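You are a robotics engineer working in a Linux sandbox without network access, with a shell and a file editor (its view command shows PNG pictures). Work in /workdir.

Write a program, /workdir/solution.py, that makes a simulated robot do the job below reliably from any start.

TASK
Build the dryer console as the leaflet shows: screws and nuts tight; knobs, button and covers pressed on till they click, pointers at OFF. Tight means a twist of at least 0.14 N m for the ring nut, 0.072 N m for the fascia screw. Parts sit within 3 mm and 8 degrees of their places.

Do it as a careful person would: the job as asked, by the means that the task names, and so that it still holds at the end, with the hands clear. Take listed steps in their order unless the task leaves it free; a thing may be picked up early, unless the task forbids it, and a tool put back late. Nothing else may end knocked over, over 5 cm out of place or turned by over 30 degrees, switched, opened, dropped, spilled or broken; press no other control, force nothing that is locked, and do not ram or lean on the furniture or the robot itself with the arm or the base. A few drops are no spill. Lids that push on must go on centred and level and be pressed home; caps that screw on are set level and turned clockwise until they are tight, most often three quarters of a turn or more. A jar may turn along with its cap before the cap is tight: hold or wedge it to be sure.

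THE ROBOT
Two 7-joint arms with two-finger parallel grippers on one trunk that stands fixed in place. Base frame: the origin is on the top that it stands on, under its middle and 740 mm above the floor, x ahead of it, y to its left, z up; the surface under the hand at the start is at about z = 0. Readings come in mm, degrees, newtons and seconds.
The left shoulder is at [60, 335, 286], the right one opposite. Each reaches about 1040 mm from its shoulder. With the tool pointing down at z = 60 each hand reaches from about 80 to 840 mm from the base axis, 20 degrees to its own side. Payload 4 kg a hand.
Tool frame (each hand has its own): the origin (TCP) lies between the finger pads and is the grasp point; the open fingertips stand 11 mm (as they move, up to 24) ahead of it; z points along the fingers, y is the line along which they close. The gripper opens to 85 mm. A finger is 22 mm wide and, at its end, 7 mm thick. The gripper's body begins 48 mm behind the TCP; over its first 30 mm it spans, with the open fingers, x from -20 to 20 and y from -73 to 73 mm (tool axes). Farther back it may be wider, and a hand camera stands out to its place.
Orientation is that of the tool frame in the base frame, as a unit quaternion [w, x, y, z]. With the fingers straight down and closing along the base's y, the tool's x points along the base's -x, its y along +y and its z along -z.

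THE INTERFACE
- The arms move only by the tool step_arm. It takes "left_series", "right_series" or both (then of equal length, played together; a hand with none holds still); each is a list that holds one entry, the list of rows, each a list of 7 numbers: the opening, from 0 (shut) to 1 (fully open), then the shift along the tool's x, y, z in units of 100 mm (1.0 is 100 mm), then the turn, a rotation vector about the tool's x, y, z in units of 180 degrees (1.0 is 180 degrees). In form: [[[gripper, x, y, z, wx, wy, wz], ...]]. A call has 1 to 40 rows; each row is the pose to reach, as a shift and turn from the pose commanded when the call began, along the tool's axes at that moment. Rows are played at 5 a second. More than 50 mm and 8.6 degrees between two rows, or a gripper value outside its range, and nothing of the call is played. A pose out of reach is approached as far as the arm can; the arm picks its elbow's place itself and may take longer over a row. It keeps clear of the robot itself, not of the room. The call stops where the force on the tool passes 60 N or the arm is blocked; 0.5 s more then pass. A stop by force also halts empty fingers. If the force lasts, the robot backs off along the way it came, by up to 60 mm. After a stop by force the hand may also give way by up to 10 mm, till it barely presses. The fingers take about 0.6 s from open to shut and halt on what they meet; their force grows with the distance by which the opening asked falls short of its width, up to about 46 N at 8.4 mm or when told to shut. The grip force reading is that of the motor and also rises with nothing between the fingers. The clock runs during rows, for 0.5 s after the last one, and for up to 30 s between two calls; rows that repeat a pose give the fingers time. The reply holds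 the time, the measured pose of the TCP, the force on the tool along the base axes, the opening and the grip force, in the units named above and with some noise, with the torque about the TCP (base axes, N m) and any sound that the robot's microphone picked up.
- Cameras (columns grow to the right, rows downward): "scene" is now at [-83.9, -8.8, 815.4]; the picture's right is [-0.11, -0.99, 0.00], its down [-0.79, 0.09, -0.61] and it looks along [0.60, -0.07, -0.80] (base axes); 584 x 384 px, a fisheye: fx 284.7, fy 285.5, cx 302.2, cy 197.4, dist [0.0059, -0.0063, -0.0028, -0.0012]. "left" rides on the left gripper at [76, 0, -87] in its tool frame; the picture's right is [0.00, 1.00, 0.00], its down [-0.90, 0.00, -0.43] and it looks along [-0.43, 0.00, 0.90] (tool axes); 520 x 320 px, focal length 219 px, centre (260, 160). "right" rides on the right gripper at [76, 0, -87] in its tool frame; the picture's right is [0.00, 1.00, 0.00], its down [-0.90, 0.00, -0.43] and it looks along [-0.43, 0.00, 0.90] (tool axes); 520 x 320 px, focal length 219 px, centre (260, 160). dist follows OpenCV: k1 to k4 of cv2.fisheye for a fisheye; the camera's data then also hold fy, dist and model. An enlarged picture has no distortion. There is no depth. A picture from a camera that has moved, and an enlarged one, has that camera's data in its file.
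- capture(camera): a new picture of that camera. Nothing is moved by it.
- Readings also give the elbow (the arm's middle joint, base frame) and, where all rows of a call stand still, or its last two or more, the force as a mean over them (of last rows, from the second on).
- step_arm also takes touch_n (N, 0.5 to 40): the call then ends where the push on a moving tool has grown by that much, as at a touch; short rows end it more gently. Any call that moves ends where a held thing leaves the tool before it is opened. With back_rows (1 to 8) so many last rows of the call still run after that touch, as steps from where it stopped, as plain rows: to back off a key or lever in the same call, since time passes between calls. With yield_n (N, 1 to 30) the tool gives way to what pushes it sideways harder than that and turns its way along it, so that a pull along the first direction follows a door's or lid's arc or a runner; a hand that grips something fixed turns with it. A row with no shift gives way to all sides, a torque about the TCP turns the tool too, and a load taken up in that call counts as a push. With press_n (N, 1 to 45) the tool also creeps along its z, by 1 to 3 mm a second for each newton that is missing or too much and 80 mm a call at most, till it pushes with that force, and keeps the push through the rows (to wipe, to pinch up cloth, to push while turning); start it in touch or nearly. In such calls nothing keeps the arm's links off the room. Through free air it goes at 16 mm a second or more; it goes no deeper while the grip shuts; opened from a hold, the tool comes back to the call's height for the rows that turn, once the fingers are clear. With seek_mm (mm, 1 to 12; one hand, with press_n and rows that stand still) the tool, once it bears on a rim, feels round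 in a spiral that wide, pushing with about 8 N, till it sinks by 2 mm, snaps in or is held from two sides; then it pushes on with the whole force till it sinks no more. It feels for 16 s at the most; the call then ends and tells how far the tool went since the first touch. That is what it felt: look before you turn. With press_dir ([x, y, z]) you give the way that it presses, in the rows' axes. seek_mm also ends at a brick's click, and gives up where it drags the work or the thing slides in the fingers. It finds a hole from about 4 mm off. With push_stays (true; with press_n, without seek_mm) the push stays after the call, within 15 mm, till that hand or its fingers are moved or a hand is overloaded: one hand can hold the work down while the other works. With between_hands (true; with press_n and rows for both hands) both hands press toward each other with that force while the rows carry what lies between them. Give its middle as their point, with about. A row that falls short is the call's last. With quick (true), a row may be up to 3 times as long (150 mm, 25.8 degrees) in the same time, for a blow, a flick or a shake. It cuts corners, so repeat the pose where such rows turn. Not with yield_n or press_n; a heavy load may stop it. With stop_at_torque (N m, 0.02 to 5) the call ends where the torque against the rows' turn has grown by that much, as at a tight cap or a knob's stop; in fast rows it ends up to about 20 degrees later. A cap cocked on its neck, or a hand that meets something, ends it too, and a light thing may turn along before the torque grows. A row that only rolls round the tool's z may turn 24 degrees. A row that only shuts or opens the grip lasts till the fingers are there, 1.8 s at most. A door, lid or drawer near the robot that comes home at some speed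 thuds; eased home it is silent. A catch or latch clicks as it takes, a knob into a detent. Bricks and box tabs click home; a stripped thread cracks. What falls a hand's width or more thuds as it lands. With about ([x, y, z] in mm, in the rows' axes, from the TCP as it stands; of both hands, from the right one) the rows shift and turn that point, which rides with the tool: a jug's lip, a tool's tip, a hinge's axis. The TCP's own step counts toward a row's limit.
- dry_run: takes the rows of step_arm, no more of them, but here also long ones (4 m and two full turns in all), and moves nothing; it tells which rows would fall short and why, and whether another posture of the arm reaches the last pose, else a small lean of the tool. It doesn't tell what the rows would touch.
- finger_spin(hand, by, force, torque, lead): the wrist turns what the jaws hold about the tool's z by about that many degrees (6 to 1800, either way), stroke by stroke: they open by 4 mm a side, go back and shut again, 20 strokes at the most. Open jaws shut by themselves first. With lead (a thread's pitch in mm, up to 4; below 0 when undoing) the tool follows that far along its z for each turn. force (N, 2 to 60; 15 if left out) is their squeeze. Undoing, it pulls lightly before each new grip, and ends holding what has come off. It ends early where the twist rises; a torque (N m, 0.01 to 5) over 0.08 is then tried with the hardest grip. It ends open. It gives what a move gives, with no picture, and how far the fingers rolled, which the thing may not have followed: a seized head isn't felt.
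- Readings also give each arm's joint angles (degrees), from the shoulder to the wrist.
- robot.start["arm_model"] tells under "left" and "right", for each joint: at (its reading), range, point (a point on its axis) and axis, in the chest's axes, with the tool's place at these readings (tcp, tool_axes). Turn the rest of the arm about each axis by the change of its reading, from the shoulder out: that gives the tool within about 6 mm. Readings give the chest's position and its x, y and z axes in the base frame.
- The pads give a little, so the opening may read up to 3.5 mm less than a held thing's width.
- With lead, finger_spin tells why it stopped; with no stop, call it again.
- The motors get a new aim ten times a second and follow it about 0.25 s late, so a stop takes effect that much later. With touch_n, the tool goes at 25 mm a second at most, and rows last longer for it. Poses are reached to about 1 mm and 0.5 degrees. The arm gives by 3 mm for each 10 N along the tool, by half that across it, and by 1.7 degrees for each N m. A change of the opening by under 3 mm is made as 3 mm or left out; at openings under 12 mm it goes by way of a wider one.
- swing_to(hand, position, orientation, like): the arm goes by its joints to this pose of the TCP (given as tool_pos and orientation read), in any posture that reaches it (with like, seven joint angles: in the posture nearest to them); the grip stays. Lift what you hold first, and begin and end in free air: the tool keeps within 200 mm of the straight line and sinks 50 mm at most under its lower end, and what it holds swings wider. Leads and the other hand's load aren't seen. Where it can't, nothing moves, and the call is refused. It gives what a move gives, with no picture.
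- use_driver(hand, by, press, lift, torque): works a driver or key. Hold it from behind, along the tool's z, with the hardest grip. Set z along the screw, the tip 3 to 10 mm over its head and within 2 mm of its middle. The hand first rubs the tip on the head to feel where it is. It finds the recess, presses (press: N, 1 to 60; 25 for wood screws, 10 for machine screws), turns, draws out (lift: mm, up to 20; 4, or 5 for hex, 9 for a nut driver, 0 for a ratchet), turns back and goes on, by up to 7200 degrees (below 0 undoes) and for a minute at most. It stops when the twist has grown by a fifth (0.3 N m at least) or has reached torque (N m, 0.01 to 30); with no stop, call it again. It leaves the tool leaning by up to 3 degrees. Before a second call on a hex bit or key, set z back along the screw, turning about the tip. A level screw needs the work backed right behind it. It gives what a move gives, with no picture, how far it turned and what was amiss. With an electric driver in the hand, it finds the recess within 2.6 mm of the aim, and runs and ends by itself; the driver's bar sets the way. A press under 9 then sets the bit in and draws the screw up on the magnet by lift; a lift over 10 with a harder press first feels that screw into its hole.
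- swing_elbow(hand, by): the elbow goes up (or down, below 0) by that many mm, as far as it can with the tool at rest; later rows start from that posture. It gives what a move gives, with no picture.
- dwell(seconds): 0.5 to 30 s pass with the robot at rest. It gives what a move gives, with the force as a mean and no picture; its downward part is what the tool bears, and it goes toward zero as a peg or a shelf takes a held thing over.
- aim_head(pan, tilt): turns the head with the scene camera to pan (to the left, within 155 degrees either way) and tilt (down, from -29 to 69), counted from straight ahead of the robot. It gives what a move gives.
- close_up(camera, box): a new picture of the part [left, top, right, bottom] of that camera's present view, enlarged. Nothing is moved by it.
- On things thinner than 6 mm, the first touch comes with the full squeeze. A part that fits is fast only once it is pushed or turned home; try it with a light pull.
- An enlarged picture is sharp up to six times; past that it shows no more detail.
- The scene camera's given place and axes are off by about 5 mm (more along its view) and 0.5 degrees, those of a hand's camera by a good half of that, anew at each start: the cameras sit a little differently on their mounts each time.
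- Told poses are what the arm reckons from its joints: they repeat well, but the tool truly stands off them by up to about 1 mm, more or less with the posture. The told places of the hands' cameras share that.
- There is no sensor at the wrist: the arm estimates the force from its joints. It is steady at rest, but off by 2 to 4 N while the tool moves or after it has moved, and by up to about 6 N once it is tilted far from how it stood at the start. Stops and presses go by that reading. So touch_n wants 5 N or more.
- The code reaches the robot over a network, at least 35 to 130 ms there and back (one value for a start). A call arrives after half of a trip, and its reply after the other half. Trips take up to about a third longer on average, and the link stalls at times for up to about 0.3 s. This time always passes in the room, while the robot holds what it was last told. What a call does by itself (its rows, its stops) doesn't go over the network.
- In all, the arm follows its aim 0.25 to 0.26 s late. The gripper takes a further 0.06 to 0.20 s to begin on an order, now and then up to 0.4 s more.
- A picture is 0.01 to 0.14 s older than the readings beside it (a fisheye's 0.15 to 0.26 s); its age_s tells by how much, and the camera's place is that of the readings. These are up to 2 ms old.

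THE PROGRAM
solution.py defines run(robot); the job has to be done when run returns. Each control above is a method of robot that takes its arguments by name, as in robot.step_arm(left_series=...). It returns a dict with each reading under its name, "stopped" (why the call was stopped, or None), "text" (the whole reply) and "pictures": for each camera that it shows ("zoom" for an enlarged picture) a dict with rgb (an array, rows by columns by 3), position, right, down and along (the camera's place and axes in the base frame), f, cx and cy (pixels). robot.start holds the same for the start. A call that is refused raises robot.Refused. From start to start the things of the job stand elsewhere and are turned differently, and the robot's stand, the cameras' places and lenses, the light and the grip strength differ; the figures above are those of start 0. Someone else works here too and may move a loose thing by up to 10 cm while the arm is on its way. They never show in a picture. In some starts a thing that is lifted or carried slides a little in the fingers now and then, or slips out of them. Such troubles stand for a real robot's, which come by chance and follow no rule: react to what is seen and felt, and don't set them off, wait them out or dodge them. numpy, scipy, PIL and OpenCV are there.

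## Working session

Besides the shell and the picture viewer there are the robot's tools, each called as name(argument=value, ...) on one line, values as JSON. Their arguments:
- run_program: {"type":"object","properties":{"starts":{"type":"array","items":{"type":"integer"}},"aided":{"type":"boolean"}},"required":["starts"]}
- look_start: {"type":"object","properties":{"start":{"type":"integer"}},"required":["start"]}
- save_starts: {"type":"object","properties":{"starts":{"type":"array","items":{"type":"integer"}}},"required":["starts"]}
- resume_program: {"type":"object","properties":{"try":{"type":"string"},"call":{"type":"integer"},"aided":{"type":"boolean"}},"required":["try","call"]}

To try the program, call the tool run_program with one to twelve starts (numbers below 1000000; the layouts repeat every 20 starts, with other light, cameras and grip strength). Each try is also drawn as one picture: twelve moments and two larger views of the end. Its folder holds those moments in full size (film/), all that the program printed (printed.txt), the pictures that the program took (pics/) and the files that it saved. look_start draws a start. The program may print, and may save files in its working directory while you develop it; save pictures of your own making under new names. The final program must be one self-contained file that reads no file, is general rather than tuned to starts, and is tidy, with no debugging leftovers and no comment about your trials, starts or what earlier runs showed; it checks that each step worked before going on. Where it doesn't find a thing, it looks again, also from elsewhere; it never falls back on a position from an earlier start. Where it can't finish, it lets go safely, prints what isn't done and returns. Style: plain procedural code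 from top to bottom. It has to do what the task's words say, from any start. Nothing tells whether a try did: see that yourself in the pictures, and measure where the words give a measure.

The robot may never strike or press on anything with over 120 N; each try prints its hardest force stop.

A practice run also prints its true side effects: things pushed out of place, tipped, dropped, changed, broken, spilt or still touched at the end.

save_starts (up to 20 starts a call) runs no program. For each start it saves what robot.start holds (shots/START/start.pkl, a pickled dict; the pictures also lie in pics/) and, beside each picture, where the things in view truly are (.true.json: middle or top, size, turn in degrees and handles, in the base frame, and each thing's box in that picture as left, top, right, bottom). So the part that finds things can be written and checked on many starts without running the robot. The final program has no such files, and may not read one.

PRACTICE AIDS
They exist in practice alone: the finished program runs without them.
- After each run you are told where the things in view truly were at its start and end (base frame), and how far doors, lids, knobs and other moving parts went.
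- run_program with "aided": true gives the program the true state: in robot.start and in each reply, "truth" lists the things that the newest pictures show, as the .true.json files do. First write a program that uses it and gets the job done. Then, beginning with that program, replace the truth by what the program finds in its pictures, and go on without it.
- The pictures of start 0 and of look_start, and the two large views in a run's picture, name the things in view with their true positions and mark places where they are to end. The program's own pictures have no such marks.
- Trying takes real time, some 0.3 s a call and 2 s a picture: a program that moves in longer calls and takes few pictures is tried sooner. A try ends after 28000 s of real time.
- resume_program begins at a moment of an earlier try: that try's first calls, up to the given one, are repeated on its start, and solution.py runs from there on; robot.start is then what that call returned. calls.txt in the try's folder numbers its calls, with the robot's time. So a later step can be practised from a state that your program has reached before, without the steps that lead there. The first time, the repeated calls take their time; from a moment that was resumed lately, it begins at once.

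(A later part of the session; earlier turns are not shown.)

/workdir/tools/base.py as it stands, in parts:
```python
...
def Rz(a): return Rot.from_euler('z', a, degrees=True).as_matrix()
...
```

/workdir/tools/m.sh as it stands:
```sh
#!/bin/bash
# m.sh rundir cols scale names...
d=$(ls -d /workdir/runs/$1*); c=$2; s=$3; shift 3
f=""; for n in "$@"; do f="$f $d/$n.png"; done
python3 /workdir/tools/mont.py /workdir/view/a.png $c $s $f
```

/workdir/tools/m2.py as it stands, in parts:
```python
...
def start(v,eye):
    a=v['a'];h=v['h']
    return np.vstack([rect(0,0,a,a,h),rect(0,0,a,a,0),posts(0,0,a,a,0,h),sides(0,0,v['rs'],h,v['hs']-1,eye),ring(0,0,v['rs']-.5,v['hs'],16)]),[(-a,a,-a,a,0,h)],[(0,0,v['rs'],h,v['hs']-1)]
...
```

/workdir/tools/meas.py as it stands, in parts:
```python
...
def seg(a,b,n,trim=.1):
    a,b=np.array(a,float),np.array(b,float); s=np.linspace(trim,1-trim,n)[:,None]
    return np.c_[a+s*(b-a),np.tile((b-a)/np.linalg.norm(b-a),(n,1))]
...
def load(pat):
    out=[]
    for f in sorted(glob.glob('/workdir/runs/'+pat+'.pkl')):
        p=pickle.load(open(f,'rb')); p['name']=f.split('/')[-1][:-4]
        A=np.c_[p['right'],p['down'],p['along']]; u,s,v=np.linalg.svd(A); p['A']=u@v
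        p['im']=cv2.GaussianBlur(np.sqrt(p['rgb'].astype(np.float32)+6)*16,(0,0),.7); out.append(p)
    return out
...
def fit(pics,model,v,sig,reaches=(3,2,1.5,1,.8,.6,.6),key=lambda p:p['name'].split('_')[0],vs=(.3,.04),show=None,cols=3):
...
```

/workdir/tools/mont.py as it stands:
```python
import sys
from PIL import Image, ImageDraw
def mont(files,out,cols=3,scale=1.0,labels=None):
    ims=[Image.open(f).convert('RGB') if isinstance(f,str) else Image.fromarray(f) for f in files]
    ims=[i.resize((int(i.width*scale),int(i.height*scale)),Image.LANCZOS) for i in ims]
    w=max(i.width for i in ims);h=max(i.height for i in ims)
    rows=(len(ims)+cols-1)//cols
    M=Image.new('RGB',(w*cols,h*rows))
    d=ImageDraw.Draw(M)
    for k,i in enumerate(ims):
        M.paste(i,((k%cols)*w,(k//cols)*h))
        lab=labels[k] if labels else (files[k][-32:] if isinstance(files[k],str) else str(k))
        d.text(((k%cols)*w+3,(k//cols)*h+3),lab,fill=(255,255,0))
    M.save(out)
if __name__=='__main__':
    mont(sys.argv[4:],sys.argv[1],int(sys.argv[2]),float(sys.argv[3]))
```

run_program(starts=[0], aided=true)

```text
start 0: the program ran to its end; ended at 107 s after 58 calls; force stops 0; side effects: none; picture: runs/006_start0/film.png
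truly, at the start (base frame, mm): console housing middle [508.0, -134.0, 17.0], turned 99.0 degrees; timer switch middle [632.0, -508.0, 32.0], turned 96.0 degrees; heat switch middle [560.0, -515.0, 32.0], turned 96.0 degrees; signal switch middle [704.0, -500.0, 32.0], turned 96.0 degrees; buzzer middle [697.0, -415.0, 17.0], turned 96.0 degrees; time display middle [623.0, -423.0, 21.0], turned 96.0 degrees; start switch middle [554.0, -431.0, 26.0], turned 96.0 degrees; console fascia middle [673.0, -126.0, 19.0], turned 93.0 degrees; ring nut middle [628.0, 233.0, 8.0], turned 95.0 degrees; control knob middle [632.0, 177.0, 17.0], turned 95.0 degrees; ring nut middle [562.0, 228.0, 8.0], turned 95.0 degrees; control knob middle [566.0, 171.0, 17.0], turned 95.0 degrees; ring nut middle [496.0, 223.0, 8.0], turned 95.0 degrees; control knob middle [501.0, 166.0, 17.0], turned 95.0 degrees; start button middle [412.0, 203.0, 11.0], turned 38.0 degrees; fascia screw middle [304.0, 197.0, 4.0], turned -21.0 degrees
truly, at the end (base frame, mm): console housing middle [508.0, -134.0, 17.0], turned 99.0 degrees; timer switch middle [632.0, -508.0, 32.0], turned 96.0 degrees; heat switch middle [560.0, -515.0, 32.0], turned 96.0 degrees; signal switch middle [704.0, -500.0, 32.0], turned 96.0 degrees; buzzer middle [697.0, -415.0, 17.0], turned 96.0 degrees; time display middle [623.0, -423.0, 21.0], turned 96.0 degrees; start switch middle [554.0, -431.0, 26.0], turned 96.0 degrees; console fascia middle [673.0, -126.0, 19.0], turned 93.0 degrees; control knob middle [632.0, 177.0, 17.0], turned 95.0 degrees; control knob middle [566.0, 171.0, 17.0], turned 95.0 degrees; control knob middle [501.0, 166.0, 17.0], turned 95.0 degrees; end cover middle [475.0, -522.0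, 15.0], turned 96.0 degrees; fascia screw middle [397.0, 148.0, 8.0], turned -73.0 degrees; end cover middle [465.0, -438.0, 15.0], turned 96.0 degrees; switch tray middle [577.0, -468.0, 6.0], turned 96.0 degrees; console screwdriver middle [518.0, 286.0, 19.0], turned -175.0 degrees
ts allow a turn about the tool's z of:[150.0, -300.0]"] []
t 3.0139286518096924
t 4.465238809585571
15.6 None [201.6, 198.5, 105.9] F [-0.9, 0.5, 2.3] T [-0.17, -0.04, 0.01] w 0.0 36.5 ['left hand out of reach, approached as far as the arm can:row 14 (row 14: joint 4 at its end (1 is at the shoulder); short by 3.0 mm and 0.0 degrees)', "left joints allow a turn about the tool's z of:[130.0, -280.0]"] []
22.9 None [202.0, 198.0, 106.0] F [-0.4, 1.4, 1.3] T [-0.1, 0.04, 0.17] w 10.1 0.0 ["left joints allow a turn about the tool's z of:[130.0, -280.0]"] []
28.7 stopped in row 19 (left hand): the force on the tool changed by as much as was asked; the commanded pose now lies on the row's line, as far along as the tool got [202.1, 198.4, 115.8] F [-1.4, 1.0, 2.5] T [-0.04, -0.13, -0.09] w 22.1 0.0 ["left joints allow a turn about the tool's z of:[150.0, -310.0]", "stopped in row 19 (left hand):the force on the tool changed by as much as was asked; the commanded pose now lies on the row's line, as far along as the tool got"] []
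32.3 None [204.2, 196.2, 96.1] F [-1.5, 0.6, 1.1] T [-0.1, -0.18, 0.15] w 36.1 0.2 ['left hand out of reach, approached as far as the arm can:row 9 (row 9: joint 4 at its end (1 is at the shoulder); short by 3.0 mm and 0.0 degrees)', "left joints allow a turn about the tool's z of:[130.0, -280.0]"] []
39.6 None [204.1, 196.0, 96.5] F [1.1, 2.0, -0.2] T [-0.21, 0.23, -0.01] w 58.0 0.1 ["left joints allow a turn about the tool's z of:[130.0, -280.0]"] []
47.0 None [203.9, 196.1, 96.6] F [-0.6, 0.7, 2.3] T [-0.09, -0.01, 0.0] w 84.8 0.0 ["left joints allow a turn about the tool's z of:[130.0, -280.0]"] []
48.9 None [205.9, 194.5, 290.8] F [-2.5, 1.2, 0.0] T [-0.08, -0.28, -0.11] w 84.8 0.1 ["left joints allow a turn about the tool's z of:[140.0, -310.0]"] []
83.3 None [400.0, -250.0, 329.9] F [0.5, -3.4, -1.7] T [0.46, -0.04, 0.12] w 85.1 0.1 [] []
t 17.735931396484375
90.4 None [589.4, -250.5, 60.2] F [0.6, -1.1, 0.7] T [0.04, 0.05, -0.04] w 85.1 0.0 ["right joints allow a turn about the tool's z of:[360.0, -50.0]"] []
t 2.3698065280914307
t 4.096169710159302
92.4 None [589.4, -250.5, 60.1] F [0.6, -1.1, 0.7] T [0.04, 0.04, -0.04] w 36.4 0.2 ["right joints allow a turn about the tool's z of:[360.0, -50.0]"] []
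t 2.932992458343506
t 3.979984998703003
94.7 None [589.4, -250.5, 60.1] F [0.7, -1.1, 0.8] T [0.04, 0.05, -0.05] w 10.4 0.0 ["right joints allow a turn about the tool's z of:[360.0, -50.0]"] []
t 4.1494433879852295
t 5.215655326843262
```

```bash
cd /workdir; head -8 runs/006*/printed.txt | cut -c1-300; tools/m.sh 006 3 1.1 fl85_0 fl85_1 fl85_2 fl36_0 fl36_1 fl10_1 fr85_0 fr10_0 cx
```

```text
2.5 None [199.4, 200.3, 329.9] F [0.9, -0.8, -0.1] T [0.22, 0.07, -0.27] w 85.1 0.2 [] []
5.7 None [200.3, 200.0, 120.1] F [0.4, 2.3, 1.3] T [-0.32, 0.1, -0.16] w 85.1 0.0 ["left joints allow a turn about the tool's z of:[150.0, -300.0]"] []
e: [0.0, -0.1, 0.0]
right_wrist_torque: [0.01, -0.01, 0.0]
right_grip_width: 85.1
right_finger_force: 0.1
right_joint angles: [-46.9, 40.9, -90.2, 94.7, 40.9, 86.5, 133.6]
right_elbow: [236.1, -536.0, 608.1]
```

View /workdir/view/a.png

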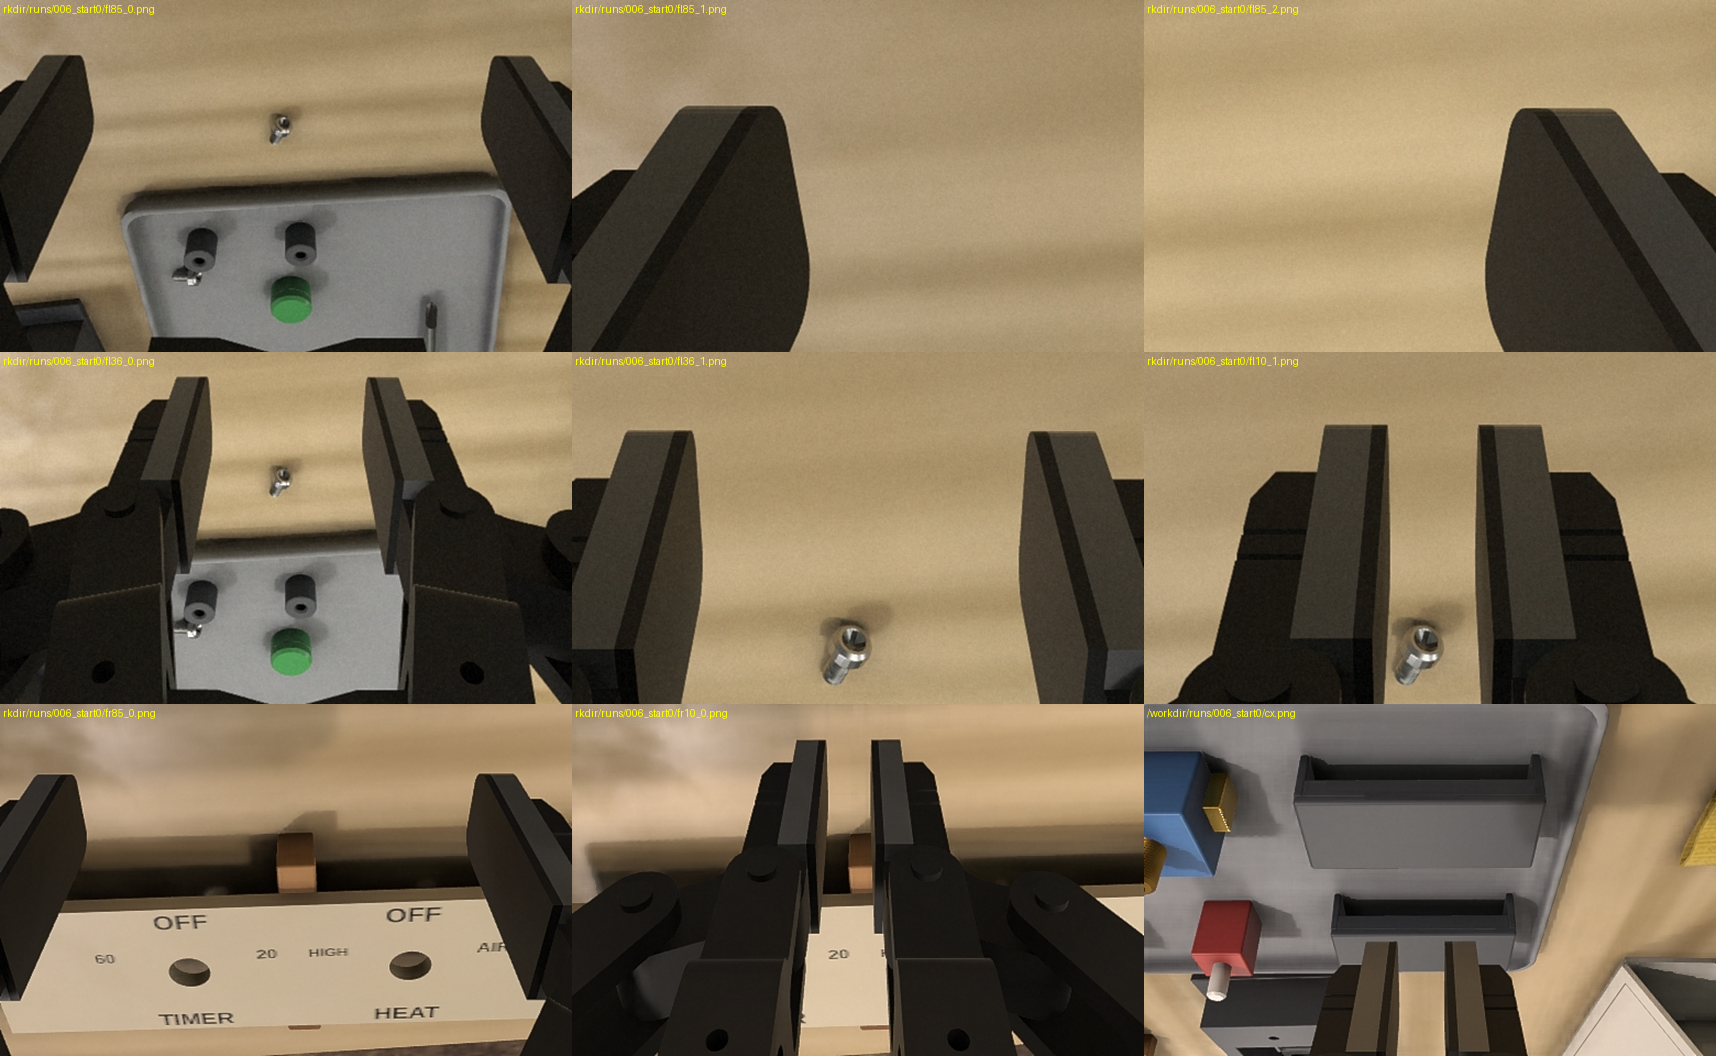

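```bash
cd /workdir/tools; cat > m3.py <<'E'
from meas import *
exec('def housing'+open('m1.py').read().split('def housing')[1].split('w=dict')[0])
w=pickle.load(open('/workdir/view/w.pkl','rb')); w['Xm']=-212.1
w={k:x for k,x in w.items() if k[:2] not in('HO','hA','hB')}
for a in 'xyz': w['mt'+a]=0;w['mr'+a]=0
s={k:3 for k in w if k[:2]=='mt'}|{k:.3 for k in w if k[:2]=='mr'}|dict(x=2,y=2,z=.7,yaw=.5)
w=fit(load('006*/hL?_0'),housing,w,s,reaches=(3,3,2,2,1.5,1,.8,.6,.6))
ML={k:w[k] for k in w if k[:2] in('mt','mr')}; MR=pickle.load(open('/workdir/view/M.pkl','rb'))
pickle.dump(ML,open('/workdir/view/ML.pkl','wb'))
A0=np.array([[0,1,0],[-.9026,0,-.4305],[-.4305,0,.9026]]).T
def finger(v,eye,w):
    E=[];rc=v['rc'];hw=v['hw'];t=v['t%d'%w[0]]
    for s in(-1,1):
        y=s*(w[1]/2+v['d%d'%w[0]]);yo=y+s*v['th']
        b=np.arctan2(eye[0]-hw,t-eye[2])
        x,z=hw-rc+rc*np.cos(b),t-rc+rc*np.sin(b)
        E+=[seg([x,y,z],[x,yo,z],8,.2),seg([hw,yo,t-rc],[hw,yo,t-rc-8],8),seg([hw-rc,y,t],[rc-hw,y,t],8),seg([-hw,y,t-rc],[-hw,y,t-30],12)]
        for cx,a in((hw-rc,np.radians(np.linspace(55,85,3))),(rc-hw,np.radians(np.linspace(100,170,5)))):
            E.append(np.c_[cx+rc*np.cos(a),y+0*a,t-rc+rc*np.sin(a),-np.sin(a),0*a,np.cos(a)])
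    return np.vstack(E),[],[]
import meas
for h,M,c in(('l',ML,[76.9,.6,-87.1]),('r',MR,[76.6,-.15,-86.2])):
    P=load(f'006*/f{h}*_?')
    for p in P: p['A']=A0;p['position']=np.array(c)
    cur={}
    class K:
        def __call__(s,p): cur['w']=(int(p['name'][2:4]),p['w']); return 'V'
    v=dict(x=0,y=0,z=0,yaw=0,rc=4,hw=11,th=7.3,t85=11,t36=23,t10=24,d85=0,d36=0,d10=0)|M
    m=lambda v,e:finger(v,e,cur['w'])
    v=fit(P,m,v,dict(x=1,y=1,t85=1,t36=1,t10=1),reaches=(2,1.5,1),key=K(),vs=(.001,.001))
    v=fit(P,m,v,dict(x=1,y=1,t85=1,t36=1,t10=1,rc=1,hw=.01,th=1,d85=.3,d36=.3,d10=.3,yaw=.2),reaches=(1,.8,.5,.4,.3,.3),key=K(),vs=(.001,.001),show=[1,3,4],cols=3)
    print([p['w'] for p in P])
E
time python3 m3.py
```

```text
med res 0.116 mtx=-0.68(±0.4) mty=1.98(±0.3) mtz=-0.26(±0.4) mrx=-0.01 mry=-0.16 mrz=-0.07 x=507.54(±0.4) y=-134.56(±0.2) z=-0.48(±0.4) yaw=99.09
med res 0.126 x=0.08 y=-0.12 t85=11.13 t36=23.14 t10=24.48
med res 0.029 x=0.41(±0.3) y=-0.11 t85=11.39(±0.4) t36=23.42(±0.4) t10=24.70(±0.4) rc=5.05(±0.3) hw=11.00 th=6.46 d85=0.06(±0.2) d36=0.11 d10=0.13 yaw=0.04
[9.5, 9.5, 35.6, 35.6, 85.1, 85.1, 85.1]
med res 0.071 x=0.08 y=-0.06 t85=11.72 t36=23.84 t10=25.22
med res 0.021 x=0.50(±0.3) y=-0.08 t85=11.89(±0.4) t36=23.80(±0.4) t10=25.16(±0.4) rc=4.83(±0.3) hw=11.00 th=6.55 d85=0.12(±0.2) d36=-0.01 d10=-0.02 yaw=-0.14
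[10.4, 10.4, 36.4, 36.4, 85.1, 85.1, 85.1]
real	0m5.172s
user	0m6.001s
sys	0m0.147s
```

View /workdir/view/a.png

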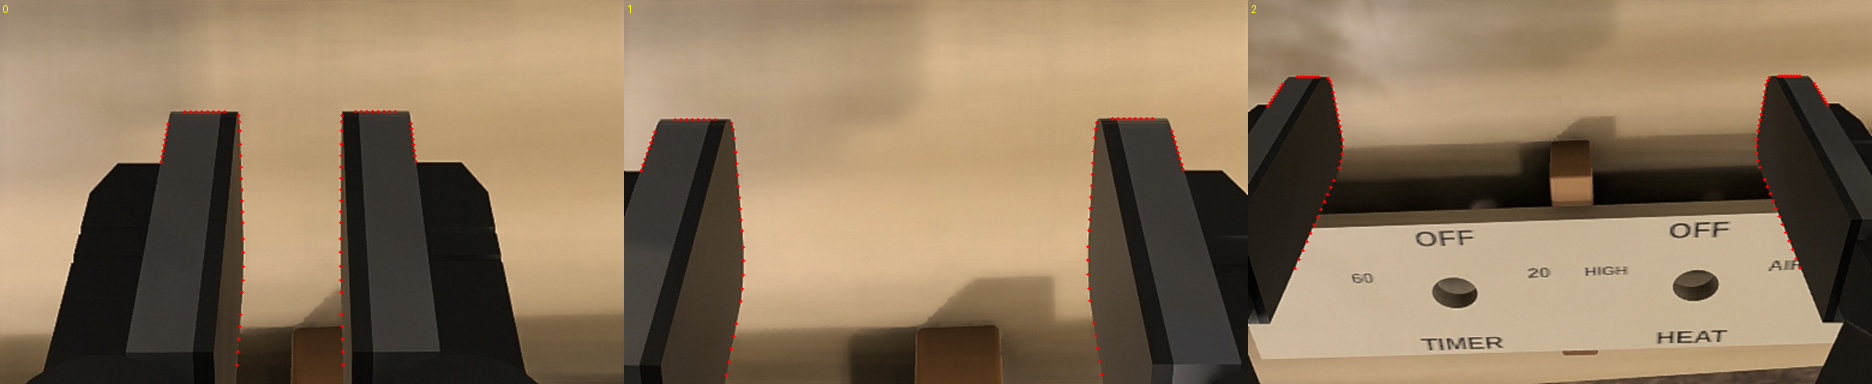

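save_starts(starts=[20,21,29,36,56,1003])

```text
shots/20: start.pkl, pics/000_scene.true.json, pics/000_right.true.json, pics/000_left.true.json
shots/21: start.pkl, pics/000_scene.true.json, pics/000_right.true.json, pics/000_left.true.json
shots/29: start.pkl, pics/000_scene.true.json, pics/000_right.true.json, pics/000_left.true.json
shots/36: start.pkl, pics/000_scene.true.json, pics/000_right.true.json, pics/000_left.true.json
shots/56: start.pkl, pics/000_scene.true.json, pics/000_right.true.json, pics/000_left.true.json
shots/1003: start.pkl, pics/000_scene.true.json, pics/000_right.true.json, pics/000_left.true.json
```

```bash
cd /workdir
python3 - <<'E'
import pickle,json,numpy as np
for i in list(range(20))+[20,21,29,36,56,1003]:
    s=pickle.load(open(f'shots/{i}/start.pkl','rb'))
    T={(t['name'],tuple(t['centre']),t['yaw']) for t in json.load(open(f'shots/{i}/pics/000_scene.true.json'))['things'] if 'screw' in t['name'] or 'leaf' in t['name'] or (i>19 and 'hous' in t['name'])}
    print(i,np.round(s['left_joint angles']).astype(int),np.round(s['right_joint angles']).astype(int),T if i>19 else '')
E
```

```text
0 [  4  24 -34  91  14  70 139] [-47  41 -90  95  41  86 134] 
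1 [ 38  22  -9  89   4  70 132] [  45   23   76   89  -22   86 -148] 
2 [ 28  40 -13  54   8  87 141] [   8   25   46   82  -18   81 -142] 
3 [ 30  42 -39  54  25  92 120] [   2   24   39   81  -15   81 -143] 
4 [  14   30   52   84  -24   77 -140] [  16   28   60   76  -24   89 -138] 
5 [ 19  36 -21  54  12  92 144] [  27   22   63  102  -21   69 -138] 
6 [ 20  46 -22  50  16  86 143] [  32   14   66  100  -13   74 -142] 
7 [  1  21 -39  82  13  81 140] [-46  42 -90  95  42  86 132] 
8 [ 10  24 -32  80  12  80 138] [-58  40 -97  98  39  89 138] 
9 [ 34  24 -18  85   8  72 127] [  25   13   56   97  -11   76 -148] 
10 [  8  22 -29  87  11  74 142] [  47   31   81   97  -31   79 -141] 
11 [ 17  36 -25  59  14  88 142] [  33   30   64   96  -28   73 -143] 
12 [ 28  42 -17  50  12  89 139] [  43   25   82  101  -25   77 -135] 
13 [ 27  40 -15  52  10  90 142] [  -1   28   39   85  -18   73 -138] 
14 [ 19  46 -28  53  20  85 138] [   2   28   41   82  -18   77 -140] 
15 [ 27  39 -14  50   8  92 142] [-49  35 -87  91  35  88 140] 
16 [ 37  18 -10  76   3  86 133] [123 -30  76  99  29  89 131] 
17 [ 26  37 -11  49   6  95 146] [119 -30  73  99  29  90 132] 
18 [ 17  24 -27  70  10  88 138] [-52  41 -94  97  41  87 135] 
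19 [ 17  34 -23  55  13  93 144] [-41  34 -81  88  34  87 139] 
20 [ 14  34 -26  64  15  84 143] [-42  28 -75  83  26  89 148] {('console housing', (508.0, -134.0, 17.0), 99.0)}
21 [ 21  36 -20  54  11  92 144] [  38   27   74   87  -26   86 -143] {('console housing', (502.0, -161.0, 17.0), 89.0)}
29 [ 35  46  -9  34   7 100 139] [  11   23   46   94  -17   70 -142] {('console housing', (464.0, -285.0, 17.0), 93.0)}
36 [ 29  40 -10  44   7  96 143] [-54  35 -90  92  35  88 142] {('dryer console leaflet', (571.0, 45.0, 162.0), 152.0), ('console housing', (449.0, -144.0, 17.0), 87.0)}
56 [ 26  39 -16  52  10  90 142] [  45   22   79   92  -22   84 -145] {('dryer console leaflet', (571.0, 45.0, 162.0), 152.0), ('console housing', (449.0, -144.0, 17.0), 87.0)}
1003 [ 47  37   3  46  -2  97 135] [   1   19   38   92  -12   73 -140] {('console housing', (455.0, -302.0, 17.0), 88.0)}
```

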